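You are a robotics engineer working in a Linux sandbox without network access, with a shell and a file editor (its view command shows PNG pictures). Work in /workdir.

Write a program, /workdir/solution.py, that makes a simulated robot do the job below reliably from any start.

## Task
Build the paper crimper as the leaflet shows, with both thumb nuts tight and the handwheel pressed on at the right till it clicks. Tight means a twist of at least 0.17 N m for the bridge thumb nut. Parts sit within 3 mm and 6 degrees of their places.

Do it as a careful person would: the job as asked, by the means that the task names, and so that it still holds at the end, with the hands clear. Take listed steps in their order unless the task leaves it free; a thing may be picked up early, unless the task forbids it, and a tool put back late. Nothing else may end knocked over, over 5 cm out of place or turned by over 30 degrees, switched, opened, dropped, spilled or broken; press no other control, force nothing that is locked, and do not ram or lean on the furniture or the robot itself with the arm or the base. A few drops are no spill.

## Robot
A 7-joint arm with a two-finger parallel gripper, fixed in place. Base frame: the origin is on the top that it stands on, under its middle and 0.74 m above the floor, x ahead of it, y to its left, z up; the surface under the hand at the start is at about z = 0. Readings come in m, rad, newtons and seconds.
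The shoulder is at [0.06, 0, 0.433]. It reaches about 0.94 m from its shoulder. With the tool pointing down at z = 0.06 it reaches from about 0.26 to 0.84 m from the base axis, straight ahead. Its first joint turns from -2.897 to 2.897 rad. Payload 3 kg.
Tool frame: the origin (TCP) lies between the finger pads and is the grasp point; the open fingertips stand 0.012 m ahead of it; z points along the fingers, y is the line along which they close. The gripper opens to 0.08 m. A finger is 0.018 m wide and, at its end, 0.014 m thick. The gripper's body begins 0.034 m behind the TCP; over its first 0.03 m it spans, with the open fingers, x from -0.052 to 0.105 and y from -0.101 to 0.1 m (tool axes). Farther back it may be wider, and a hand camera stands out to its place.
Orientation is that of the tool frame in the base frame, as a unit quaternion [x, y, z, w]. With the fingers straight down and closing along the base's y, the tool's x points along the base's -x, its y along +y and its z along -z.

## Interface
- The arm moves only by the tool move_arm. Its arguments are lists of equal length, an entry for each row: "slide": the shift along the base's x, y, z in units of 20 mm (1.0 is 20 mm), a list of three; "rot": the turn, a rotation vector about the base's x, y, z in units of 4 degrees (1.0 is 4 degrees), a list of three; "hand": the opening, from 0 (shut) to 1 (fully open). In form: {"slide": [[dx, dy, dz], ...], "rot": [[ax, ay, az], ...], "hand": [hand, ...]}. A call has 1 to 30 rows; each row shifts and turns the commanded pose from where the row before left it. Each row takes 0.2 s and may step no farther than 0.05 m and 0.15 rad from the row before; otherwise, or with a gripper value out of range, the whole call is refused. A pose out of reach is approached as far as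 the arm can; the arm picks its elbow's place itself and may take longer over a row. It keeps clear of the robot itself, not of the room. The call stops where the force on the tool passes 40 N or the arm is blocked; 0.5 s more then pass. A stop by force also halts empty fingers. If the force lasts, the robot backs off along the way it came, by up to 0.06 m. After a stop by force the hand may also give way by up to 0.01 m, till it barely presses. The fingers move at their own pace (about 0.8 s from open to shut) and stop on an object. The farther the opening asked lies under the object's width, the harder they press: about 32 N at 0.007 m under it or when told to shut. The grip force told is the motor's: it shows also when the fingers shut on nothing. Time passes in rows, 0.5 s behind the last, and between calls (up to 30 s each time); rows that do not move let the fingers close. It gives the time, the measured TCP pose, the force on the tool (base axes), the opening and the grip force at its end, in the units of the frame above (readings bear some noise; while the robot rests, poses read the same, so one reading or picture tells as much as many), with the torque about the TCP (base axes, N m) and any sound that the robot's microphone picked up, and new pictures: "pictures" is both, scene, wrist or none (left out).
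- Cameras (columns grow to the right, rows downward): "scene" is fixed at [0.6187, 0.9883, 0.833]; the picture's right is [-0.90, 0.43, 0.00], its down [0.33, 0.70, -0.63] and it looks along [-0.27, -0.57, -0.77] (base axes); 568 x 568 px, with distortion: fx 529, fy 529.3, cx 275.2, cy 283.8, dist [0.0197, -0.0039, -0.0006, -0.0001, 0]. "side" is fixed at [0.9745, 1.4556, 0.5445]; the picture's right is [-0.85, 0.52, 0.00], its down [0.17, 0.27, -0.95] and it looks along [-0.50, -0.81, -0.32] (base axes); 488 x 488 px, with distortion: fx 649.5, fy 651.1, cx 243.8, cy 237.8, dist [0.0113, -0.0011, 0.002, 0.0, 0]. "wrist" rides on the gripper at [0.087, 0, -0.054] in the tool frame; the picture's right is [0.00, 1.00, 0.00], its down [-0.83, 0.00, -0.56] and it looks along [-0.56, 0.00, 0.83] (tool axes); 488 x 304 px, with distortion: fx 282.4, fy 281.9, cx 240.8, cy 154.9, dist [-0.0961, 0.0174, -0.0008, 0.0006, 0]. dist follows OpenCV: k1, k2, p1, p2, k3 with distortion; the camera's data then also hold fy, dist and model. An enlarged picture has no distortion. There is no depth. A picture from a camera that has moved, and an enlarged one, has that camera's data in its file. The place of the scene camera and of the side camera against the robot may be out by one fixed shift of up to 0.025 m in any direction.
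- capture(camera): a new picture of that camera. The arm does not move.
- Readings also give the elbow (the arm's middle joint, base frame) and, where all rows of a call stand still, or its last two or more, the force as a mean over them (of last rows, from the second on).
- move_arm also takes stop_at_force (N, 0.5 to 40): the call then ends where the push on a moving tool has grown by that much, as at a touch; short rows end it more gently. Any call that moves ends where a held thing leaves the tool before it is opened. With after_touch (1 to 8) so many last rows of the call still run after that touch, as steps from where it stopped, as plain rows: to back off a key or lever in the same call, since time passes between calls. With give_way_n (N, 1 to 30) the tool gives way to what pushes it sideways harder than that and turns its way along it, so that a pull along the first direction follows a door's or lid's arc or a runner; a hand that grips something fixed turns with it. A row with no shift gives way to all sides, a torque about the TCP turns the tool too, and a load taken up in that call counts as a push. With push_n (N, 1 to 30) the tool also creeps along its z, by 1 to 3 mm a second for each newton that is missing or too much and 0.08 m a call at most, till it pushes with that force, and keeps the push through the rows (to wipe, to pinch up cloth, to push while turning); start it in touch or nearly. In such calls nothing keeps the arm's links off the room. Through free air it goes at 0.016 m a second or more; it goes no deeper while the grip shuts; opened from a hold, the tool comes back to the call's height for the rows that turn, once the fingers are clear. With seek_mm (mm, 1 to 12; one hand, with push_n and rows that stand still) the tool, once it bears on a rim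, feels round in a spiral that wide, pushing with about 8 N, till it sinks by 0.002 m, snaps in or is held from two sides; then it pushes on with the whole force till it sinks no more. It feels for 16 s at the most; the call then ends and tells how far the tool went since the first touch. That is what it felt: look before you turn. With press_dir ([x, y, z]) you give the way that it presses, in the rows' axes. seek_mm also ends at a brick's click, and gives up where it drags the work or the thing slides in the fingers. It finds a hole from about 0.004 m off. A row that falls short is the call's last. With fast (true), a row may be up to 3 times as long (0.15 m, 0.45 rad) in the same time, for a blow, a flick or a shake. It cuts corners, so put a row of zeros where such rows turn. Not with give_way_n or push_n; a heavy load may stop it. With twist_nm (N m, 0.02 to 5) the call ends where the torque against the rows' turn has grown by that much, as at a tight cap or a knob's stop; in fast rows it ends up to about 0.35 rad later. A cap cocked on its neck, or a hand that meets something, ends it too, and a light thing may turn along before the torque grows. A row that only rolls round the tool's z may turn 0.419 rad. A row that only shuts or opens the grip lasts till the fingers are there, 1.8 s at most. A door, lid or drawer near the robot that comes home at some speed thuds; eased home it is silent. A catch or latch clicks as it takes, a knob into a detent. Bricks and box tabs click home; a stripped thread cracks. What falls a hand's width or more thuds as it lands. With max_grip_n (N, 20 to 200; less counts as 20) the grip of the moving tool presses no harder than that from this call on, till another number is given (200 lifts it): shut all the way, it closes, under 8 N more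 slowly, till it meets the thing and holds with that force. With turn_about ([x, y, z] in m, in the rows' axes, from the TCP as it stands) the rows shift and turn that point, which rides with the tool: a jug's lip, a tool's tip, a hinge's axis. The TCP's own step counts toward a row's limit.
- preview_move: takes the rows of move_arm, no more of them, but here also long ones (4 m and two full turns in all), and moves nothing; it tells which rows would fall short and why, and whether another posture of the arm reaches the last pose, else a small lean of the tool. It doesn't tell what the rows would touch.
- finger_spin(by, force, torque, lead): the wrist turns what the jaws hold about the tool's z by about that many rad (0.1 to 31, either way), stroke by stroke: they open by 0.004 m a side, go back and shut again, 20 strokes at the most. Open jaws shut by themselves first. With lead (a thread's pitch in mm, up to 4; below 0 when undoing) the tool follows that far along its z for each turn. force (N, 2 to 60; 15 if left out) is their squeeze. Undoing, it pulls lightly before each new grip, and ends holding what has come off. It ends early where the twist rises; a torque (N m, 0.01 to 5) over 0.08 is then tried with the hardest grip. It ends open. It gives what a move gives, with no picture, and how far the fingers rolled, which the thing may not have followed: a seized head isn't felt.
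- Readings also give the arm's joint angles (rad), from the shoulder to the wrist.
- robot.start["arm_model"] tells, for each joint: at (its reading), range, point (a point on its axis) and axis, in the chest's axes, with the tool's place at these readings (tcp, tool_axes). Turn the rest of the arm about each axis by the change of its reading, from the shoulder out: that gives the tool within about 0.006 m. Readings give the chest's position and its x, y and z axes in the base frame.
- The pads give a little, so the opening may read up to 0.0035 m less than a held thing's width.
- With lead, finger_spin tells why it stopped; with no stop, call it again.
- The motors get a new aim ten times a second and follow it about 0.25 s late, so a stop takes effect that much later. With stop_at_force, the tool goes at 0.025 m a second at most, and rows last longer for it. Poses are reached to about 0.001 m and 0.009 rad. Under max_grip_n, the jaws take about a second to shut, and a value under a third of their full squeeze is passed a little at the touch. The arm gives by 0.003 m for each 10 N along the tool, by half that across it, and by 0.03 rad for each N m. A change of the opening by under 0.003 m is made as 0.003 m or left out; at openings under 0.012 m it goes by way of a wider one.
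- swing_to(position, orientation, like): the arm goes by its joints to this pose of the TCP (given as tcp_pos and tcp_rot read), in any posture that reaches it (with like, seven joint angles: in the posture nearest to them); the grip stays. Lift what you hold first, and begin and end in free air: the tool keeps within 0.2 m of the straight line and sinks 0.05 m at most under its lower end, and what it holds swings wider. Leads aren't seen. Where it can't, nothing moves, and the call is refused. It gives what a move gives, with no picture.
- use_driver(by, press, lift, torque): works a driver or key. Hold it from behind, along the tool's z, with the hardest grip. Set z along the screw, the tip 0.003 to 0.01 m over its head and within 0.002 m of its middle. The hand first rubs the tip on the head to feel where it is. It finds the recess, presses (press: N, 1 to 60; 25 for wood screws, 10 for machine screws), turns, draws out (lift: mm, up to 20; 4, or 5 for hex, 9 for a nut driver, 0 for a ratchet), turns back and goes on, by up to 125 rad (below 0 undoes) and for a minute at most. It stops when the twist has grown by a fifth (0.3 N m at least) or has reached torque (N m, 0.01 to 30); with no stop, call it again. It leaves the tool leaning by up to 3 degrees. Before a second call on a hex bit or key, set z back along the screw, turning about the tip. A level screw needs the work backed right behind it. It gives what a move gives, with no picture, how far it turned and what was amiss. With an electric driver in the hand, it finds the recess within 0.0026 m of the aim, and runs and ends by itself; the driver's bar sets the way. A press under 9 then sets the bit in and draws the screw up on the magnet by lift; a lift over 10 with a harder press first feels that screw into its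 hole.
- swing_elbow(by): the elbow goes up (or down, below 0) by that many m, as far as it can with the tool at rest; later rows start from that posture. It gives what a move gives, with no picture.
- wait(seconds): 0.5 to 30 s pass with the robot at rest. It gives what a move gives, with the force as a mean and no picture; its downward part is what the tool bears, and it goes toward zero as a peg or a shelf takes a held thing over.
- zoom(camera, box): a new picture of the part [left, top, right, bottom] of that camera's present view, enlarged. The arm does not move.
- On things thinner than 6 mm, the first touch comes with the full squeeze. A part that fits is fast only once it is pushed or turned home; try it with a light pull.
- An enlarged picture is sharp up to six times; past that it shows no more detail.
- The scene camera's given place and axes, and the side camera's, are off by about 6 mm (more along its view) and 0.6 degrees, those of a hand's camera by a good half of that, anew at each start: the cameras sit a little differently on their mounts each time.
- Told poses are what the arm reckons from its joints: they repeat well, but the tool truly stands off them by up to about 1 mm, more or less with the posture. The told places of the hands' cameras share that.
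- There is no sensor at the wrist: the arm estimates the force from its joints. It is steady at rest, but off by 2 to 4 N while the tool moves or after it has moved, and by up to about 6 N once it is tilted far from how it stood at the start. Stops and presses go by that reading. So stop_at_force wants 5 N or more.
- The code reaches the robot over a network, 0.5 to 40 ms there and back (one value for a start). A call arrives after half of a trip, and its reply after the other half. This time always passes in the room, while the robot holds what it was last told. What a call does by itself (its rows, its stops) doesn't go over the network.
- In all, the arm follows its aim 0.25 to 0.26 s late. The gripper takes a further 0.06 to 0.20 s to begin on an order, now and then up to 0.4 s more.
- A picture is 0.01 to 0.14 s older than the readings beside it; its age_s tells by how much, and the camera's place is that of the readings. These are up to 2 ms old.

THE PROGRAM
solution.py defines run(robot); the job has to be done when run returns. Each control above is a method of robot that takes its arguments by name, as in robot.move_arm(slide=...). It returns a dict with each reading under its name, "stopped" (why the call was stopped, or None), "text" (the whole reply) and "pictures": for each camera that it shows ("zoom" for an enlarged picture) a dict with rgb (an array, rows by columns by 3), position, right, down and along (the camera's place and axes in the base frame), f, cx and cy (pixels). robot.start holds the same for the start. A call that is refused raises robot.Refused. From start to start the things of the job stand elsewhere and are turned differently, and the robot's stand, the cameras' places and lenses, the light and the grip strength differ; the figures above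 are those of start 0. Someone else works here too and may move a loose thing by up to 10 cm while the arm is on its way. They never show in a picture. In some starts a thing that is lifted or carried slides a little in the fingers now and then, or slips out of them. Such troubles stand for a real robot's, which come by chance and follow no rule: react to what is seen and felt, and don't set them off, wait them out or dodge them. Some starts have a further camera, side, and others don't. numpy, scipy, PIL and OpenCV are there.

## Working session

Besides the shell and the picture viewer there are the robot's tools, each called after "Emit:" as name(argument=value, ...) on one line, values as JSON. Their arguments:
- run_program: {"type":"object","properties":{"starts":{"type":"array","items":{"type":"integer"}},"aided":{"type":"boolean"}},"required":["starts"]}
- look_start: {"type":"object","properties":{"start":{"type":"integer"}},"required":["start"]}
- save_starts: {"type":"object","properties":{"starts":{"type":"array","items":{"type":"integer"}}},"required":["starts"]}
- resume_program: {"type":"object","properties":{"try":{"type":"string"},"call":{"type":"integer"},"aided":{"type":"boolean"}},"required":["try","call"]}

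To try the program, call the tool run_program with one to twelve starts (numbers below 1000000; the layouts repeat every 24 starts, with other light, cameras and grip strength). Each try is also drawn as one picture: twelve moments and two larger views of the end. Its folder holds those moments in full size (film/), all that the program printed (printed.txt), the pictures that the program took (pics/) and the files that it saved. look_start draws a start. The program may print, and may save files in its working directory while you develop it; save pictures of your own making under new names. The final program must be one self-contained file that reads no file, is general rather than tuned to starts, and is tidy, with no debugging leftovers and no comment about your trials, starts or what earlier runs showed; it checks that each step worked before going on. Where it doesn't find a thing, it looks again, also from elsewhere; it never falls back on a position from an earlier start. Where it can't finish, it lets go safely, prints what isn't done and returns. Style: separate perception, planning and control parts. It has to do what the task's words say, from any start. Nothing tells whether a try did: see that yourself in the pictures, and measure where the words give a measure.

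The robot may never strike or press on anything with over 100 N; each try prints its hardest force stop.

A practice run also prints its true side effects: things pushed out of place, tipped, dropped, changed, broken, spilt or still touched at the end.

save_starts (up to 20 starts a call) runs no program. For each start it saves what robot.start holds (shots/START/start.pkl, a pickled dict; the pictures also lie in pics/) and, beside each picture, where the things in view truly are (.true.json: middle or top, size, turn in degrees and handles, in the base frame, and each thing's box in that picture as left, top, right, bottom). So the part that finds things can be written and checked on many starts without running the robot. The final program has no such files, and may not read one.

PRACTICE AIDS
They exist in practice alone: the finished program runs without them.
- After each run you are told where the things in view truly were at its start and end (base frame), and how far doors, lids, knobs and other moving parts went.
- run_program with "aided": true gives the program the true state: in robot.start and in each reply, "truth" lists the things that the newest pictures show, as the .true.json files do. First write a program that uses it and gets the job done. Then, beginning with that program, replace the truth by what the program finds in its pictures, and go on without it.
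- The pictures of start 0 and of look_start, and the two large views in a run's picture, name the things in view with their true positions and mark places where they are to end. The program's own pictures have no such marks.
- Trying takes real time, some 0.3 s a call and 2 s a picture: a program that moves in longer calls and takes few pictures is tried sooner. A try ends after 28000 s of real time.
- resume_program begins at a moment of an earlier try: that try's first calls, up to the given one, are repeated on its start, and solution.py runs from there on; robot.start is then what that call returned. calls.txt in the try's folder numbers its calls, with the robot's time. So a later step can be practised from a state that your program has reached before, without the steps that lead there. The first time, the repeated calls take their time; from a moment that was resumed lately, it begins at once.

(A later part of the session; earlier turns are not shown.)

```bash
cd /workdir; cat src/f_planning.py
```

```text
# ================================================================================================
# Planning: reach, clearance, grips and routes
# ================================================================================================

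STAND_OFF = 0.06          # from here the hand takes its last look at a part, and closes in
LIFT = 0.025
RAKE_STROKE = 0.04
ARM_ROOM = 7 * MM         # between the arm's links and anything else
FIRST_TURN = 3.8          # rad by which a nut is turned onto its stud before it is let go


class Kinematics:
    """The arm's joints, from the model that the robot tells."""
    GIRTHS = np.array([0.07] * 8 + [0.051] * 2)     # the arm's radius round its skeleton's points

    def __init__(self, start):
        model, chest = start["arm_model"], pose(start["chest position"])
        self.readings = np.array(model["at"])
        self.points, self.axes = carry(chest, np.array(model["point"])), unit(np.array(model["axis"]))
        self.tool = chest @ from_axes(model["tcp"], *model["tool_axes"])
        self.low, self.high = (np.array(model["range"]) + (0.07, -0.07)).T
        self.low[3] = 0.51                        # the elbow stays bent,
        self.low[2], self.high[2] = -0.8, 0.8     # and nearly over the line from shoulder to hand

    def forward(self, joints):
        """For each row of joint angles: the tool's pose, and the places and axes of the joints."""
        link = np.tile(np.eye(4), (len(joints), 1, 1))
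        points, axes = [], []
        for angles, point, axis in zip((joints - self.readings).T, self.points, self.axes):
            points.append(link[:, :3, :3] @ point + link[:, :3, 3])
            axes.append(link[:, :3, :3] @ axis)
            link[:, :3, :3] = link[:, :3, :3] @ Rotation.from_rotvec(np.outer(angles, axis)).as_matrix()
            link[:, :3, 3] = points[-1] - link[:, :3, :3] @ point
        return link @ self.tool, np.stack(points, 1), np.stack(axes, 1)

    def skeleton(self, joints):
        """For each posture, points that run along the inside of the elbow and the forearm."""
        _, points, axes = self.forward(joints)
        elbow, wrist = points[:, 3], points[:, 5]
        behind = [start + axis * ((elbow - start) * axis).sum(1, keepdims=True)
                  for start, axis in ((points[:, 1], axes[:, 2]), (wrist, axes[:, 4]))]
        beside = [elbow + side * 0.05 * axes[:, 3] for side in SIDES]
        forearm = np.linspace(behind[1], wrist, 5)
        bulge = forearm[3:] + 0.08 * axes[:, 5]
        return np.stack([behind[0], *beside, *forearm, *bulge], axis=1)

    def outward(self, places):
        """The level vector from the first joint's axis to each place."""
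        return (places - self.points[0]) * (1, 1, 0)

    def solve(self, tools, seeds=None, rounds=32):
        """Joint angles for the tool poses, and how much each strains the arm: inf out of reach."""
        joints = np.zeros((len(tools), 7)) + ([0, 0.5, 0, 1.9, 0, 0.8, 0] if seeds is None else seeds)
        if seeds is None:
            joints[:, 0] = np.radians(heading(self.outward(tools[:, :3, 3]).T))
            roll = joints[:, 0] - np.radians(heading(tools[:, :3, 1].T) - 90)
            lowest = (self.low[6] + self.high[6]) / 2 - np.pi
            joints[:, 6] = (roll - lowest) % (2 * np.pi) + lowest
        joints = np.clip(joints, self.low, self.high)
        scale = np.repeat([1, 0.3], 3)
        for remaining in range(rounds, 0, -1):
            reached, points, axes = self.forward(joints)
            errors = difference(reached, tools) * scale
            rates = np.concatenate([np.cross(axes, reached[:, None, :3, 3] - points), axes], 2) * scale
            relief = -0.2 * joints * (0, 0, 1, 0, 1, 0, 0) * (remaining > 10)
            steps = damped_steps(rates, errors, relief)
            free = ~((joints <= self.low) & (steps < 0) | (joints >= self.high) & (steps > 0))
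            steps = damped_steps(rates * free[..., None], errors, relief * free)
            steps /= np.maximum(np.abs(steps).max(1, keepdims=True) / 0.4, 1)
            joints = np.clip(joints + steps, self.low, self.high)
        slack = np.minimum(joints - self.low, self.high - joints)
        strain = 1.5 * (ramp(slack, 0.4, 0) ** 2).sum(1) + 0.5 * (joints[:, [2, 4]] ** 2).sum(1)
        return joints, np.where(np.linalg.norm(errors, axis=1) < 0.5 * MM, strain, np.inf)


def cheapest(costs, count=None):
    """The numbers of the options that can be had, the cheapest first."""
    return np.argsort(costs)[:np.isfinite(costs).sum()][:count]


def damped_steps(rates, errors, relief):
    """The joint steps nearest to relief that undo the errors."""
    errors = errors - np.einsum("nji,nj->ni", rates, relief)
    normal = np.swapaxes(rates, 1, 2) @ rates + 1e-4 * np.eye(6)
    return (rates @ np.linalg.solve(normal, errors[..., None]))[..., 0] + relief


@dataclass
class Grips:
    """Ways to hold a thing: tool poses in its own frame. A family shares one orientation."""
    tools: np.ndarray
    widths: np.ndarray        # of the thing
    openings: np.ndarray      # of the jaws, before they shut and after they let go
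    costs: np.ndarray
    families: np.ndarray

    def __getitem__(self, chosen):
        return Grips(*[values[chosen] for values in vars(self).values()])

    def __len__(self):
        return len(self.costs)

    def at(self, placings):
        """The tool poses: a row for each pose of the thing, a column for each grip."""
        return np.array(placings)[:, None] @ self.tools

    @staticmethod
    def only(in_hand, width):
        return Grips(*[np.array([value]) for value in (inverse(in_hand), width, width + PLAY, 0, 0)])

    def best_of_families(self, costs, cell=np.inf):
        """The cheapest grip of each family, or of each family in each cell of the thing."""
        order = cheapest(costs)
        groups = np.column_stack([self.families, np.rint(self.tools[:, :3, 3] / cell) + 0.0])
        return order[np.sort(np.unique(groups[order], axis=0, return_index=True)[1])]


def gripped_face(kind, axis):
    """Points, a millimetre apart, where a pad may touch a kind, and the way round a curved face."""
    closing, steps = np.eye(3)[axis], spread(0.05, MM)
    face = grid(steps, steps) @ [np.cross(closing, UP), UP]
    girth = np.zeros(3) if kind.spindle is None else np.cross(kind.spindle, closing)
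    face = np.array(kind.waist) * MM + face[np.abs(face @ girth) < 1e-6]
    return face[kind.shape.within(face + closing * (kind.widths[axis] / 2 - 0.6) * MM).any(1)], girth


@cache
def grips_of(kind):
    """All grips that put enough of the pads on a kind's faces."""
    offsets = grid(spread(20 * MM, 5 * MM), [0], np.arange(0, -28 * MM, -MM))
    shifts = np.array([pose(offset) for offset in offsets])
    off_centre = 1.5 * np.abs(offsets[:, 0]) / min(kind.shape.radius, 0.04) - 15 * offsets[:, 2]
    tools, widths, shares = [], [], []
    for axis, width in kind.widths.items():
        face, girth = gripped_face(kind, axis)
        contacts = []
        for closing, pitch in itertools.product(np.outer(SIDES, np.eye(3)[axis]), range(0, 360, 10)):
            base = from_axes(np.array(kind.waist) * MM, np.cross(UP, closing), closing, -UP)
            base = base @ turned(AXIS_Y, pitch)
            rims = carry(inverse(base), face + 4 * MM * np.outer(SIDES, girth)[:, None])
            x, _, z = np.moveaxis(rims - offsets[:, None, None], 3, 0)
            on_pad = (np.abs(x) < PAD_HALF) & (z > -8 * MM) & (z < FINGERTIP - MM / 2)
            contacts.extend(on_pad.all(1).sum(1))
            tools.extend(base @ shifts)
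        widths += [width * MM] * len(contacts)
        shares.extend(np.divide(contacts, max(contacts)))
    shares, families = np.array(shares), np.arange(len(tools)) // len(offsets)
    costs = 1.5 * (1 - shares) + 3 * (shares <= 0.25) + np.resize(off_centre, len(tools))
    grips = Grips(np.array(tools), np.array(widths), np.add(widths, PLAY), costs, families)
    grips = grips[shares > 0.14]
    return grips[PALM_BOXES.gap(grips.tools, kind.boxes, 3 * MM) > 2 * MM]


def spins(kind, placing, span):
    """The poses of a round thing that differ by a turn about its axis alone."""
    if kind.spindle is None:
        return [placing]
    return [placing @ turned(kind.spindle, angle) for angle in range(0, span, 15)]


class Style(NamedTuple):
    """A way to put a part down."""
    tipping: bool             # whether it may be let go other than upright
    drop: float               # from how high it may be let go


STYLES = [Style(False, 0), Style(True, 0), Style(True, 0.025)]


@cache
def landings(kind, tipping):
    """Poses in which a kind may be let go on the mat, each with the pose in which it settles.

    Without tipping it is let go upright; with it, also in other rests and tilted out of them."""
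    rests = [twin for up in kind.rests[:None if tipping else 1]
             for twin in kind.alike(lying(kind, up, 0, MAT_TOP))]
    if tipping and kind.spindle is not None:
        rests += [rest @ turned(kind.spindle, 180) for rest in rests]
    pairs = [(rest, rest) for rest in rests]
    centre = kind.shape.filling.mean(0)
    tilts = np.outer(SIDES, (10, 20, 35, 48, 62, 78)).ravel()
    for rest, axis, degrees in itertools.product(rests * tipping, kind.widths, tilts):
        turn = rest[:3, axis] * np.radians(degrees)
        shares = np.linspace(0, 1 + 6 / abs(degrees), 9)
        ups = [about_middle(kind, rest, share * turn)[2, :3] for share in shares]
        if abs(turn[2]) < 0.01 and (np.diff([kind.depth(up) + centre @ up for up in ups]) > 0).all():
            release = about_middle(kind, rest, turn)
            release[2, 3] = MAT_TOP + kind.depth(release[2, :3])
            pairs.append((release, rest))
    return pairs


@dataclass
class Pick:
    """A way for the hand to come to a thing, and to leave with it."""
    tool: np.ndarray
    opening: float            # of the jaws as they come
    width: float              # of the thing between them once they are shut
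    in_hand: np.ndarray       # the thing in the tool frame
    leaving: list             # shifts from the tool's pose
    cost: float

    @property
    def stand_off(self):
        return self.tool @ pose((0, 0, -STAND_OFF))

    @property
    def way_out(self):
        return [shifted(self.tool, shift) for shift in self.leaving]


@dataclass
class Route:
    rise: list                # tool poses, straight up
    swings: list              # tool poses and their postures, to go to by the joints
    fall: list                # tool poses, straight down


class Planner:
    def __init__(self, start, world):
        self.kinematics, self.world = Kinematics(start), world
        self.least_height = 0.1       # for crossing the bench; raised once the arm has met something
        self.failures = []            # tool poses at which a pick has failed

    # -- Routes ----------------------------------------------------------------------------------

    def clearance(self, tools, boxes, obstacles, enough):
        """The gap between what the arm carries and the obstacles or the mat, for each pose."""
        return np.minimum(boxes.gap(tools, obstacles, enough), boxes.lowest(tools) - MAT_TOP)

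    def elbow_room(self, postures, obstacles):
        """For each posture, how far the arm's links are from the obstacles and the mat."""
        points = self.kinematics.skeleton(postures)
        distances = np.minimum(obstacles.distances(points).min(2), points[..., 2] - MAT_TOP)
        return (distances - self.kinematics.GIRTHS).min(1)

    def has_room(self, joints, tools):
        """Whether the arm's links stay clear when the tool goes on from this posture."""
        postures = self.kinematics.solve(np.array(tools), joints, 10)[0]
        return self.elbow_room(postures, self.world.obstacles()).min() > ARM_ROOM

    def ladder(self, tool, joints):
        """Poses and postures that rise from these, away from the near or far end of the reach."""
        rises = np.arange(15) * 0.03
        outward = self.kinematics.outward(tool[:3, 3])
        radius = np.linalg.norm(outward)
        shifts = np.clip(np.clip(radius, 0.33, 0.68) - radius, -0.4 * rises, 0.8 * rises)
        rungs = np.array([shifted(tool, rise * UP + shift * unit(outward)) for rise, shift in zip(rises, shifts)])
        postures, strain = self.kinematics.solve(rungs, joints, 10)
        count = 1 + np.isfinite(strain[1:]).cumprod().sum()
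        return rungs[:count], postures[:count]

    def swings(self, start, end):
        """Postures that divide a straight line of the joints so that no part of it bulges much."""
        for count in range(1, 6):
            postures = np.linspace(start, end, 8 * count + 1)
            places = self.kinematics.forward(postures)[0][:, :3, 3]
            pieces = [places[first:first + 9] for first in range(0, 8 * count, 8)]
            if all(np.linalg.norm(piece - np.linspace(piece[0], piece[-1], 9), axis=1).max() < 0.12
                   and piece[:, 2].min() > piece[[0, -1], 2].min() - 0.03 for piece in pieces):
                break
        return postures[8::8]

    def route(self, joints, goal, boxes):
        """The lowest clear way from this posture to a tool pose, or None."""
        goal_joints, strain = self.kinematics.solve(goal[None])
        obstacles = self.world.obstacles()
        if not np.isfinite(strain[0]) or self.elbow_room(goal_joints, obstacles)[0] < ARM_ROOM:
            return None
        start = self.kinematics.forward(joints[None])[0][0]
        ladders = self.ladder(start, joints), self.ladder(goal, goal_joints[0])
        at_ends = self.clearance(np.array([start, goal]), boxes, obstacles, 0.03) - 2 * MM
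        elbow_room = self.elbow_room(np.array([joints, goal_joints[0]]), obstacles).min() - 5 * MM
        lowest = max(min(start[2, 3], goal[2, 3]) - 0.01, self.least_height)
        for room, height in itertools.product((0.025, 0.005), np.arange(lowest, 0.5, 0.03)):
            (rise, up), (fall, down) = ([part[:np.searchsorted(ladder[0][:, 2, 3], height) + 1] for part in ladder]
                                        for ladder in ladders)
            across = np.linspace(up[-1], down[-1], int(np.abs(up[-1] - down[-1]).max() / 0.04) + 2)
            postures = np.vstack([across, up, (up[1:] + up[:-1]) / 2, down, (down[1:] + down[:-1]) / 2])
            tools = self.kinematics.forward(postures)[0]
            from_ends = np.linalg.norm(tools[:, None, :3, 3] - [start[:3, 3], goal[:3, 3]], axis=2)
            needed = np.minimum((at_ends + 6 * room * from_ends).min(1), room)
            needed[:len(across)] = np.maximum(needed[:len(across)], 0.012)
            if ((self.clearance(tools, boxes, obstacles, 0.03) >= needed).all()
                    and self.elbow_room(postures, obstacles).min() > min(elbow_room, ARM_ROOM + room)):
                swings = self.swings(up[-1], down[-1])
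                ends = [*self.kinematics.forward(swings)[0][:-1], fall[-1]]
< truncated lines 288-308 >
            aim = carry(tool @ mount, UP * distance * stretch)
            tools.append(shifted(tool, thing.middle - aim))
            costs.append(pitches[pitch] + 1.5 * (stretch - 1))
        tools = np.array(tools)
        postures, strain = self.kinematics.solve(tools)
        gaps = self.clearance(tools, boxes, self.world.obstacles(), 0.04)
        costs += strain + 0.3 * np.abs(postures - joints).max(1) + np.where(gaps < 0.025, np.inf, 0)
        filling, blockers = carry(thing.pose, thing.kind.shape.filling), self.world.blockers(thing)
        for index in np.flatnonzero(np.isfinite(costs)):
            costs[index] += 5 * (1 - unhidden(filling, (tools[index] @ mount)[:3, 3], blockers).mean())
        return [tools[index] for index in cheapest(costs)]

    # -- Grips -----------------------------------------------------------------------------------

    def handling(self, tools, grips, obstacles, least, roomy, most_lean=0.6):
        """What each tool pose (a column for each grip) costs: inf where it can't be."""
        lean, roll = 1 + tools[..., 2, 2], tools[..., 2, 1] ** 2
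        costs = np.where((lean < most_lean) & (roll < 0.52), 3 * lean + 5 * roll, np.inf)
        mat = MAT.boxes.grown(np.array([3, 3, 0]) * MM).placed(self.world.mat)
        for opening in np.unique(grips.openings):
            hand = hand_boxes(opening)
            rows, columns = np.nonzero(np.isfinite(costs) & (grips.openings == opening))
            held = tools[rows, columns]
            above = np.minimum(hand.lowest(held), hand.gap(held, mat, 4 * MM))
            gaps = np.full(len(held), -1.0)
            gaps[above > 1.5 * MM] = hand.gap(held[above > 1.5 * MM], obstacles, roomy)
            costs[rows, columns] += np.where(gaps < least, np.inf, ramp(gaps, roomy, least)
                                             + 0.3 * ramp(above, 3.5 * MM, 1.5 * MM))
        rows, columns = np.nonzero(np.isfinite(costs))
        if len(rows):
            _, leaders, members = np.unique(grips.families[columns] * len(tools) + rows,
                                            return_index=True, return_inverse=True)
            seeds = self.kinematics.solve(tools[rows, columns][leaders])[0]
            room = self.elbow_room(seeds, obstacles)
            cramped = np.where(room < ARM_ROOM, np.inf, 3 * ramp(room, 0.035, ARM_ROOM))
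            strain = self.kinematics.solve(tools[rows, columns], seeds[members], 7)[1]
            costs[rows, columns] += strain + cramped[members]
        return costs

    def passable(self, stations, boxes, obstacles, least):
        """Whether the tool can go straight from each of these poses to the next."""
        tools = np.array([stations[0]] + [tool for start, end in zip(stations, stations[1:])
                                          for tool in between(start, end, 0.01)])
        first, strain = self.kinematics.solve(tools[:1])
        if not np.isfinite(strain[0]) or boxes.gap(tools, obstacles, 0.01).min() < least:
            return False
        postures, strain = self.kinematics.solve(tools, first[0])
        return np.isfinite(strain).all() and self.elbow_room(postures, obstacles).min() > ARM_ROOM

    def have_failed(self, tools):
        """For each tool pose, whether a pick much like it has failed."""
        differences = np.subtract(tools[..., None, :, :], np.reshape(self.failures, (-1, 4, 4)))
        return (np.abs(differences * (1, 1, 1, 15)) < 0.45).all((-2, -1)).any(-1)

    def workable(self, thing, pick):
        """Whether the hand can close in for a pick, and leave with the thing."""
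        others, load = self.world.obstacles(thing), thing.kind.boxes.placed(pick.in_hand)
        way = np.array([pick.tool, *between(pick.way_out[0], pick.way_out[-1], 0.01)])
        gaps = load.gap(way, others, 0.01)
        return gaps.min() > min(gaps[0], 0) - MM and self.passable(
            [pick.stand_off, pick.tool, *pick.way_out], hand_boxes(pick.opening), others, 0)

    def picks(self, thing, grips, onward, skew=None):
        """Picks of a thing, the best first; onward gives what each grip costs after the pick.

        With a skew (degrees), the jaws come wider and askew, and line the thing up as they shut."""
        kind, rough = thing.kind, skew is not None
        placings = spins(kind, straightened(kind, thing.pose, 30 if rough else 2.5), 180)
        tools = grips.at(placings)
        if rough:
            tools[..., :3, :3] = turned(UP, skew)[:3, :3] @ tools[..., :3, :3]
            play, widest = (6 + 0.9 * abs(skew)) * MM, min(2 * kind.shape.radius + PLAY, FULL_OPENING)
            grips = replace(grips, openings=np.minimum(grips.openings + play, widest),
                            costs=grips.costs + play / 0.03)
        obstacles = self.world.obstacles(None if rough else thing)
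        costs = self.handling(tools, grips, obstacles, 1.5 * MM, 8 * MM) + grips.costs
        usable = np.isfinite(costs).any(0)
        if not usable.any():
            return
        grips, tools, costs = grips[usable], tools[:, usable], costs[:, usable]
        costs = costs + onward(grips)
        costs[self.have_failed(tools)] = np.inf
        options = [(costs[row, column], row, column) for row in range(len(placings))
                   for column in grips.best_of_families(costs[row])]
        for cost, row, column in sorted(options)[:25]:
            tool, grip = tools[row, column], grips[column]
            choices = [Pick(tool, grip.openings, grip.widths, inverse(grip.tools), leaving, cost)
                       for leaving in ([UP * LIFT], UP * 5 * MM - np.outer((0, STAND_OFF), tool[:3, 2]))]
            yield from itertools.islice((pick for pick in choices if self.workable(thing, pick)), 1)

    def seat_costs(self, step, grips, least):
        """The ways in which a part can sit in its seat, and what each grip costs for each."""
        kind = step.kind
        seats = [spun for seat in kind.alike(step.seat) for spun in spins(kind, seat, 360)]
        placings = [self.world.frame.pose @ step.stations(seat)[-1] for seat in seats]
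        costs = self.handling(grips.at(placings), grips, self.world.obstacles(), least, 4 * MM)
        costs[:, np.abs(grips.tools[:, next(iter(kind.widths)), 1]) < 0.7] = np.inf
        if kind is NUT:           # it is turned about the tool's own axis
            nuts = inverse(grips.tools)
            costs[:, (np.abs(nuts[:, 2, 2]) < 0.996) | (np.abs(nuts[:, 0, 3]) > 4 * MM)] = np.inf
        if kind is WHEEL:         # with the camera over the bridge, the shaft is hidden from it
            costs += 1.5 * (grips.tools[:, 0, 0] < 0)
        return seats, costs

    def seating(self, step, in_hand, width, joints=None, least=-0.4 * MM):
        """The best way for a held part to sit in its seat, or None if the grip allows none."""
        seats, costs = self.seat_costs(step, Grips.only(in_hand, width), least)
        frame, costs = self.world.frame.pose, costs[:, 0]
        if joints is not None:
            postures = self.kinematics.solve(frame @ np.array(seats) @ inverse(in_hand))[0]
            wound_up = (self.kinematics.low[6] + self.kinematics.high[6] - FIRST_TURN) / 2
            costs += (3 * np.abs(postures[:, 6] - wound_up) if step.kind is NUT
                      else 0.3 * np.abs(postures - joints).max(1))
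        for index in cheapest(costs, 4):
            way = [frame @ station @ inverse(in_hand) for station in step.stations(seats[index])]
            if self.passable(way, hand_boxes(width), self.world.obstacles(), least):
                return seats[index]
        return None

    def direct_picks(self, thing, step):
        """Picks with which the part goes straight into its seat."""
        def onward(grips):
            with self.world.without([thing]):
                return self.seat_costs(step, grips, 0.6 * MM)[1].min(0)

        for pick in self.picks(thing, grips_of(thing.kind), onward):
            with self.world.without([thing]):
                seat = self.seating(step, pick.in_hand, pick.width, least=0.5 * MM)
            if seat is not None:
                yield pick

    # -- Putting a part down, to grip it anew ------------------------------------------------------

    def crowding(self, thing, places):
        """How hard a part would be to grip at each place: for things near it, and for the reach."""
        tall, size = self.world.obstacles(thing).grown(UP * 0.04), thing.kind.shape.radius
        radii = np.linalg.norm(self.kinematics.outward(places), axis=1)
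        return (3 * ramp(tall.distances(places).min(1), size + 0.06, size)
                + 20 * np.maximum(np.abs(radii - 0.48) - 0.13, 0))

    def resting_places(self, thing):
        """A few bare places on the mat, well within reach."""
        bare, size = self.world.bare, thing.kind.shape.radius
        places = np.column_stack([bare[:, :2], np.full(len(bare), 0.02)])
        costs = (3 * ramp(bare[:, 2], size + 0.025, size - 0.015) + self.crowding(thing, places)
                 + np.linalg.norm(places - thing.middle, axis=1))
        chosen = []
        for place in places[np.argsort(costs)]:
            if len(chosen) < 3 and all(np.linalg.norm(place - other) > 0.08 for other in chosen):
                chosen.append(place)
        return [place * (1, 1, 0) for place in chosen]

    def rest_costs(self, thing, grips, tipping, drop):
        """Landings of a part on the mat (see landings), and what each grip costs for each."""
        kind, pairs, extras = thing.kind, [], []
        places = self.resting_places(thing)[:2 if tipping else 3]
        for rank, place in enumerate(places):
            for yaw, (release, rest) in itertools.product(range(0, 360, 45 if tipping else 30),
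                                                          landings(kind, tipping)):
                pairs.append(pose(place) @ turned(UP, yaw) @ [shifted(release, UP * drop), rest])
                extras.append(0.4 * rank + kind.tilt(rest) / 20 + apart(release, rest)[1] / 20)
        if not pairs:
            raise Setback("no bare place is seen on the mat")
        pairs, obstacles = np.array(pairs), self.world.obstacles(thing)
        gaps = np.minimum(*[kind.boxes.gap(pairs[:, end], obstacles, 0.01) for end in (0, 1)])
        costs = self.handling(grips.at(pairs[:, 0]), grips, obstacles, 4 * MM, 0.02,
                              1.1 if tipping else 0.6)
        return pairs, costs + np.where(gaps < 8 * MM, np.inf, extras)[:, None]

    def restings(self, thing, in_hand, width, style):
        """The best few landings of a held part."""
        pairs, costs = self.rest_costs(thing, Grips.only(in_hand, width), *style)
        return pairs[cheapest(costs[:, 0], 8)]

    def useful_restings(self, thing, in_hand, width, style):
        """Landings after which a held part is more upright or can be gripped for its seat."""
        kind, step = thing.kind, self.world.steps_left(thing.kind)[0]
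        for release, rest in self.restings(thing, in_hand, width, style):
            with self.world.without([thing]):
                useful = (kind.tilt(rest) < kind.tilt(thing.pose) - 25
                          or any(self.direct_picks(Thing(kind, rest), step)))
            if useful:
                yield release, rest

    def ways_to_put_down(self, thing, in_hand, width):
        """The useful landings of a held part, and then the others."""
        for choose, style in itertools.product((self.useful_restings, self.restings), STYLES):
            yield from choose(thing, in_hand, width, style)

    def moving_picks(self, thing, style, skew=None):
        """Picks with which the part can be put down elsewhere."""
        def onward(grips):
            costs = np.full(len(grips), np.inf)
            firsts = grips.best_of_families(grips.costs, 0.018 if style.tipping else np.inf)
            costs[firsts] = self.rest_costs(thing, grips[firsts], *style)[1].min(0)
            return costs

        return itertools.islice(self.picks(thing, grips_of(thing.kind), onward, skew), 6)

    def staging_picks(self, thing):
        """Picks with which the part can be put down in a better place, or a better way up."""
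        for style in STYLES:
            for pick in self.moving_picks(thing, style):
                if any(self.useful_restings(thing, pick.in_hand, pick.width, style)):
                    yield pick

    def freeing_picks(self, thing):
        """Picks of any sort that get a part out of a tight place."""
        picks = [pick for skew in (None, *spread(45, 5))
                 for pick in self.moving_picks(thing, STYLES[1], skew)]
        return sorted(picks, key=lambda pick: pick.cost)

    def rakings(self, thing):
        """Ways to push a part into the open with the sides of the shut fingers, the best first."""
        courses = [turned(UP, heading(thing.pose[:3, 0]) + veer) for veer in range(0, 360, 15)]
        places = np.array([thing.middle + 2 * RAKE_STROKE * course[:3, 0] for course in courses]
                          + [thing.middle])
        costs = self.crowding(thing, places) + [40 * max(self.world.off_mat(place) + 0.03, 0)
                                                for place in places]
        picks = []
        for number, lean, depth, side in itertools.product(
                np.flatnonzero(costs < costs[-1]), range(0, 66, 5), (12, 6), (np.eye(4), HALF_TURN)):
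            facing = pose(thing.middle) @ courses[number] @ turned(AXIS_Y, lean)
            corners = carry(inverse(facing), thing.corners)
            back, _, height = corners[(corners @ (1, 0, -0.05)).argmin()]
            behind = (back - PAD_HALF - MM, 0, height + FINGERTIP - depth * MM)
            tool = facing @ pose(behind) @ POINTING_DOWN @ side
            picks.append(Pick(tool, 0, 0, inverse(tool) @ thing.pose,
                              [RAKE_STROKE * courses[number][:3, 0]],
                              costs[number] - 100 * back + lean / 15 - depth / 2))
        if not picks:
            return []
        tools, costs = np.array([pick.tool for pick in picks]), np.array([pick.cost for pick in picks])
        grips = Grips(tools, *np.zeros((3, len(picks))), np.arange(len(picks)))
        costs += self.handling(tools[None], grips, self.world.obstacles(thing), 1.5 * MM, 0.02)[0]
        costs[self.have_failed(tools)] += 2
        return [picks[index] for index in cheapest(costs, 30) if self.workable(thing, picks[index])]

    def useful_picks(self, thing, step):
        yield from itertools.islice(self.direct_picks(thing, step), 8)
        yield from self.staging_picks(thing)

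    def hindrance(self, thing, step):
        """The loose neighbour that has to go before a thing can be gripped, or None."""
        near = self.world.neighbours(thing, 0.2)
        for gone in [[other] for other in near] + [near] * (len(near) > 1):
            with self.world.without(gone):
                if any(self.useful_picks(thing, step)):
                    return gone[0]
        return None
```

```bash
cd /workdir; cat src/g_control.py src/h_scout.py
```

```text
# ================================================================================================
# Control: the arm
# ================================================================================================

class Arm:
    """Moves the arm and keeps its latest readings."""

    def __init__(self, robot):
        self.robot = robot
        self.asked = FULL_OPENING
        self.heard = ""           # the sounds since they were last forgotten
        self.read(robot.start)

    def read(self, reply):
        self.tool = pose(reply["tcp_pos"], Rotation.from_quat(reply["tcp_rot"]).as_rotvec())
        self.joints = np.array(reply["joint angles"])
        self.opening, self.squeeze = reply["gripper_width"], reply["grasp_force"]
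        self.force = np.array(reply["ft_force"])
        self.stopped = reply["stopped"]
        self.heard += str(reply.get("heard") or "")

    def rows(self, steps):
        return {"slide": (steps[:, :3] / 0.02).tolist(),
                "rot": (steps[:, 3:] / np.radians(4)).tolist(),
                "hand": [self.asked / FULL_OPENING] * len(steps)}

    def steps_through(self, poses):
        poses = np.array([self.tool, *poses])
        return difference(poses[:-1], poses[1:])

    def move(self, steps, **options):
        """Makes these steps, a row for each. Tells whether nothing stopped it."""
        try:
            self.read(self.robot.move_arm(**self.rows(steps), pictures="none", **options))
        except self.robot.Refused as refusal:
            raise Setback(f"a move was refused: {refusal}") from refusal
        return not self.stopped

    def can_reach(self, *poses):
        return "fall short" not in self.robot.preview_move(**self.rows(self.steps_through(poses)))["text"]

    def swing(self, tool, joints):
        """Goes by the joints to this pose and posture. Tells whether the robot agreed to."""
        orientation = Rotation.from_matrix(tool[:3, :3]).as_quat()
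        try:
            self.read(self.robot.swing_to(position=tool[:3, 3].tolist(), like=joints.tolist(),
                                          orientation=orientation.tolist()))
        except self.robot.Refused:
            return False
        return True

    def follow(self, poses, **options):
        """Goes through these poses, a row for each. Tells whether nothing stopped it."""
        while poses:
            count = int(np.ceil(len(poses) / np.ceil(len(poses) / 27)))
            rows = (between(self.tool, poses[0], 0.049, 0.149) + poses[1:count])[:30]
            if not self.move(self.steps_through(rows), **options):
                return False
            poses = poses[count:]
        return True

    def glide(self, *stations, step=0.012, **options):
        """Goes straight through these poses."""
        legs = zip((self.tool, *stations), stations)
        return self.follow([tool for leg in legs for tool in between(*leg, step, 0.06)], **options)

    def settle(self, goal):
        """Takes out what is left between the tool and a pose that it has come to."""
        distance, angle = apart(self.tool, goal)
        there = distance < 0.25 * MM and angle < 0.3
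        return there or self.follow(between(self.tool, goal, 0.01, 0.05) + [goal])

    def spin(self, angle, twist):
        """Screws in what stands between the jaws. Tells whether it met this twist on the way."""
        lead = THREAD_PITCH / MM
        self.read(self.robot.finger_spin(by=angle, force=60, torque=twist, lead=lead))
        return "torque asked for" in str(self.stopped)

    def push(self, shift, **options):
        """Shifts the aim in small steps, whether or not the tool can follow."""
        count = int(np.linalg.norm(shift) / (1.5 * MM)) + 1
        return self.move(np.tile([*shift / count, 0, 0, 0], (count, 1)), **options)

    def seek(self, direction):
        """Feels round for an opening with what the tool holds, and lets it sink in gently."""
        self.move(np.zeros((3, 6)), push_n=10, seek_mm=4, press_dir=direction.tolist())

    def grip(self, opening):
        self.asked = min(opening, FULL_OPENING)
        for _ in range(3):
            before = self.opening
            self.move(np.zeros((2, 6)))
            there = abs(self.opening - self.asked) < 1.5 * MM or not opening and self.squeeze > 20
            if there or abs(self.opening - before) < 0.5 * MM:
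                break


class Pilot:
    """Takes the hand, and what it holds, along the planner's routes."""

    def __init__(self, arm, world, planner):
        self.arm, self.world, self.planner = arm, world, planner
        self.held = None          # the thing in the jaws, with its pose in the tool frame
        self.width = None         # how wide that thing is between the jaws

    def boxes(self):
        hand = hand_boxes(max(self.arm.opening, self.arm.asked))
        return hand if self.held is None else hand + self.held.kind.boxes.placed(self.held.pose)

    def check(self, arrived=True):
        """After a move: is the held part still there, and was the way free?"""
        if self.held is not None and ("left the tool" in str(self.arm.stopped)
                                      or self.arm.opening < self.width - 6 * MM):
            name, self.held = self.held.kind.name, None
            self.world.stray = self.arm.tool[:3, 3]
            self.arm.grip(self.width + PLAY)
            raise Setback(f"the {name} has left the jaws")
        if not arrived:
            self.world.stray = self.arm.tool[:3, 3]
            self.planner.least_height = min(max(self.planner.least_height, self.arm.tool[2, 3]) + 0.06, 0.35)
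            raise Setback("the arm has met something")

    def try_travel(self, goal):
        """Goes to this pose if there is a clear way, and tells whether there was."""
        route = self.planner.route(self.arm.joints, goal, self.boxes())
        if route is None:
            return False
        self.check(self.arm.follow(route.rise))
        for tool, joints in route.swings:
            before = self.arm.tool, self.arm.joints
            if not self.arm.swing(tool, joints):
                return False
            self.check()
            if self.arm.stopped:
                self.arm.swing(*before)
                self.check(arrived=False)
        if route.fall and not self.planner.has_room(self.arm.joints, route.fall):
            return False
        self.check(self.arm.follow(route.fall + route.fall[-1:]))
        return apart(self.arm.tool, goal)[0] < 5 * MM

    def can_go_on(self, *poses):
        """Whether the arm can go through these poses, from the posture that it has come to."""
        return self.planner.has_room(self.arm.joints, poses) and self.arm.can_reach(*poses)

    def travel(self, *goals):
        """Goes to the first of these poses that it can get to."""
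        if not any(map(self.try_travel, goals[:10])):
            self.rise()
            raise Setback("there is no clear way")

    def rise(self):
        """Takes the hand a little way up, out of a tight place."""
        self.arm.glide(shifted(self.arm.tool, UP * 0.03), stop_at_force=15)

    def retreat(self):
        """Draws the empty hand back along its fingers."""
        self.check(self.arm.glide(self.arm.tool @ pose((0, 0, -0.04))))


# ================================================================================================
# Looking: perception that moves the arm
# ================================================================================================

class Scout:
    """Brings the cameras to bear, and keeps what is known of the bench up to date."""

    def __init__(self, robot, pilot):
        self.pilot, self.arm, self.world, self.planner = pilot, pilot.arm, pilot.world, pilot.planner
        self.eyes = Eyes(robot, self.arm.tool)

    def blockers(self, apart_from=None):
        tool, held = self.arm.tool, self.pilot.held
        blockers = self.world.blockers(apart_from)
        blockers += [(FINGER_BODY, tool @ finger) for finger in finger_poses(self.arm.opening)]
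        if held not in (None, apart_from):
            blockers.append((held.kind.shape, tool @ held.pose))
        return blockers

    def close_up(self, points, margin):
        return self.eyes.close_up(self.arm.tool, points, margin)

    def park(self):
        """Takes the arm out of the scene camera's way, and clear of the work."""
        eye = self.eyes.lenses["scene"]["position"]
        self.pilot.travel(*self.planner.parking(self.arm.joints, np.array(eye)))

    def viewpoints(self, thing, distance):
        return self.planner.viewpoints(self.arm.joints, self.pilot.boxes(), self.eyes.mount, thing, distance)

    def circle(self, thing, distance, count):
        """Shows a thing to the wrist camera from up to count sides, with a pause at each."""
        visited = []
        for tool in self.viewpoints(thing, distance)[:50]:
            fresh = len(visited) < count and all(apart(tool, other)[1] > 50 for other in visited)
            if fresh and self.pilot.try_travel(tool):
                visited.append(tool)
                yield tool

    # -- The cameras and the frame -----------------------------------------------------------------

    def prepare(self):
        """Finds the bench, the frame and the parts, and learns how the cameras really sit."""
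        world = self.world
        if world.mat is not None:
            self.park()
        first = self.eyes.whole("scene")
        world.read_bench(first)
        self.spot_frame(first, 0.03)
        first_seen = world.frame.pose
        if not any(world.read_frame(self.eyes.whole("wrist"), spots_around(world.frame.middle, 0.13, FRAME), 3 * MM)
                   for _ in self.circle(world.frame, 0.32, 3)):
            raise Setback("the frame isn't found")
        self.calibrate_wrist()
        self.park()
        whole, sharp = self.calibrate_scene(first_seen)
        world.read_bench(whole)
        if world.leaflet is not None:
            self.measure_leaflet()
        world.read_all_parts(sharp)
        world.read_bare_places(sharp)

    def spot_frame(self, view, doubt):
        if not self.world.read_frame(view, spots_on(self.world.mat, 0.12, search_step(FRAME)), doubt):
            raise Setback("the frame isn't seen")

    def confirm_frame(self):
        """Asks the scene camera whether the frame has been moved, and if so where to."""
        known = self.world.frame
        self.park()
        self.spot_frame(self.eyes.whole("scene"), 3 * MM)
        distance, angle = apart(known.pose, self.world.frame.pose)
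        if distance < 6 * MM and angle < 4:
            self.world.frame = known

    def measure_frame(self):
        """Looks where the frame stands exactly, and tells whether that could be made out."""
        frame = self.world.frame
        view = self.close_up(frame.corners, 0)
        prior = stiffness((3, 3, 0.4), (0.15, 0.15, 1.5))
        found = refit_frame(view, frame.kind, frame.pose, prior, self.blockers(frame), 3 * MM + frame.doubt)
        seen = found.support > 0.45 and found.seen > 0.15
        if seen:
            frame.pose, frame.doubt = found.pose, 0.0
        return seen

    def measure_leaflet(self):
        """Looks where the leaflet stands exactly, so that the arm may work close to it."""
        leaflet = self.world.leaflet
        facing = (leaflet.pose @ LEAFLET_FACE)[:3, 2]
        tools = [tool for tool in self.viewpoints(leaflet, 0.38)
                 if (tool @ self.eyes.mount)[:3, 2] @ facing < -0.7]
        for _ in itertools.islice(filter(self.pilot.try_travel, tools[:12]), 3):
            found = refit_leaflet(self.eyes.whole("wrist"), leaflet.pose)
            if found is not None:
                leaflet.pose, leaflet.doubt = found, 4 * MM
                return

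    def calibrate_wrist(self):
        """Learns how the wrist camera really sits, from looks at the frame from several sides."""
        frame = self.world.frame
        choices = self.viewpoints(frame, 0.23)[:45]
        chosen = choices[:1]
        while 0 < len(chosen) < 6:
            chosen.append(max(choices, key=lambda tool: min(apart(tool, other)[1] for other in chosen)))
        rolls = self.planner.kinematics.solve(np.array(chosen))[0][:, 6]
        order = np.argsort(rolls * np.sign(rolls.mean() - self.arm.joints[6]))
        shots = [(self.close_up(frame.corners, 0.01), self.blockers(frame))
                 for index in order if self.pilot.try_travel(chosen[index])]
        correction, frame.pose = calibrate_on_frame(shots, frame.pose)
        self.eyes.corrections["wrist"] = self.eyes.corrections["wrist"] @ correction
        frame.doubt = 0.0

    def scene_views(self):
        """The scene camera's picture, as it comes and sharpened over the mat."""
        whole = self.eyes.whole("scene")
        spots = np.insert(spots_on(self.world.mat, 0.06, 0.02), 2, 0.02, axis=1)
        return whole, self.eyes.mosaic("scene", whole, spots)

    def calibrate_scene(self, first_seen):
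        """Learns how the scene camera really sits, from the frame and the mat. Gives its views."""
        whole, sharp = self.scene_views()
        free = stiffness((50, 50, 50), (2, 2, 2))
        frame, mat = catch_frame(sharp, first_seen, []), find_mat(whole)
        if frame.quality < 0.4 or mat is None:
            raise Setback("the frame isn't where it was")
        sightings = [(sharp, 0, frame), (whole, 1, fit([whole], MAT, mat, free, slack=0.02))]
        things = [(self.world.frame.pose, stiffness((0.5, 0.5, 0.5), (0.1, 0.1, 0.3))),
                  (mat, stiffness((100, 100, 0.3), (0.05, 0.05, 5)))]
        correction, _ = calibrate(sightings, things, stiffness((20, 20, 20), (0.7, 0.7, 0.7)), (1e-4, 1e-4))
        self.eyes.corrections["scene"] = self.eyes.corrections["scene"] @ correction
        sharp.camera = whole.camera = whole.camera @ correction
        return whole, sharp

    # -- The parts -------------------------------------------------------------------------------

    def survey(self):
        self.park()
        sharp = self.scene_views()[1]
        self.world.read_all_parts(sharp)
        self.world.read_bare_places(sharp)

    def look_further(self, kind):
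        """Looks for parts of a kind in ever more thorough ways, with a pause after each."""
        world, lost_at = self.world, self.world.stray
        if lost_at is None:
            yield
            lost_at = world.frame.middle if world.stray is None else world.stray
        self.survey()
        yield
        world.ruled_out.clear()
        places = carry(world.mat, grid(spread(0.44, 0.22), spread(0.18, 0.18), [0]))
        places = [world.frame.pose[:3, 3], *places]
        for place in sorted(places, key=lambda place: np.linalg.norm((place - lost_at)[:2])):
            on_frame = np.linalg.norm((place - world.frame.middle)[:2]) < 0.03
            target = world.frame if on_frame else Thing(kind, pose(place + 0.02 * UP))
            for _ in self.circle(target, 0.3, 3 if on_frame else 1):
                view = self.eyes.whole("wrist")
                world.read_parts(view, kind, spots_around(place, 0.2, kind))
                if on_frame:
                    world.read_parts(view, kind, spots_around(place, 0.1, kind), MAT_TOP + FRAME_FLOOR)
                yield
        world.strikes.clear()
        yield

    def locate(self, kind):
        """Finds a part of this kind. Gives it, and a close view of it."""
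        for _ in self.look_further(kind):
            for thing in self.world.leads(kind):
                view = self.inspect(thing)
                if view is not None:
                    return thing, view
        raise Setback(f"no {kind.name} is found")

    def inspect(self, thing):
        """Looks closely at a loose part. Gives the view, or None if the part isn't there."""
        kind, floors = thing.kind, self.world.floors(thing)
        for _ in self.circle(thing, max(0.17, 2.8 * kind.shape.radius), 2):
            view, blockers = self.close_up(thing.corners, 0.03), self.blockers(thing)
            found = identify(view, kind, thing.pose, floors, blockers)
            if found.convincing:
                thing.pose, thing.doubt = found.pose, 0.0
                return view
        self.world.rule_out(thing)
        return None

    def review(self, thing, view):
        """Looks at an inspected part once more from where the hand is, and refines its pose."""
        kind, floors, blockers = thing.kind, self.world.floors(thing), self.blockers(thing)
        views = [view, self.close_up(thing.corners, 0.012)]
        found = refit_loose(views, kind, thing.pose, floors, blockers)
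        found = best_of(kind, [found, *reversals(views, kind, found, floors, blockers)])
        if judge(views[1:], kind, found.pose, blockers).support < 0.4:
            self.world.strikes.append(thing)
            raise Setback(f"the {kind.name} isn't where it was")
        thing.pose = found.pose

    def measure_held(self):
        """Looks how the part sits in the jaws. Tells whether what shows of it could be made out."""
        held, tool = self.pilot.held, self.arm.tool
        view, blockers = self.close_up(carry(tool, held.corners), 8 * MM), self.blockers(held)
        if judge([view], held.kind, tool @ held.pose, blockers).seen < 0.35:
            return True
        found = refit_held(view, held.kind, tool, held.pose, blockers)
        if found.quality > 0.35:
            held.pose = inverse(tool) @ found.pose
        return found.quality > 0.35

    def seat_gap(self, step):
        """Looks how far a step's part is from its seat: inf unless it is as good as set in.

        A part that sticks farther out counts as a loose one from then on."""
        world, kind, stuck = self.world, step.kind, []
        allowed = {NUT: 2.5 + step.short, WHEEL: 0}.get(kind, 2.5) * MM
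        part = Thing(kind, world.frame.pose @ step.seat)
        for _ in itertools.chain([None], self.circle(part, 0.17, 3)):
            view = self.close_up(part.corners, 0.015)
            found = refit_seated(view, step, world.frame.pose, self.blockers())
            if found.quality > SURE and found.seen > 0.25:
                distance, angle = kind.mismatch(found.pose, world.frame.pose @ step.seat)
                if distance < allowed and angle < 5:
                    return distance
                stuck.append(Thing(kind, found.pose, 2.0))
            self.measure_frame()
        world.loose += [thing for thing in stuck[-1:] if not any(map(thing.overlaps, world.loose))]
        return np.inf
```

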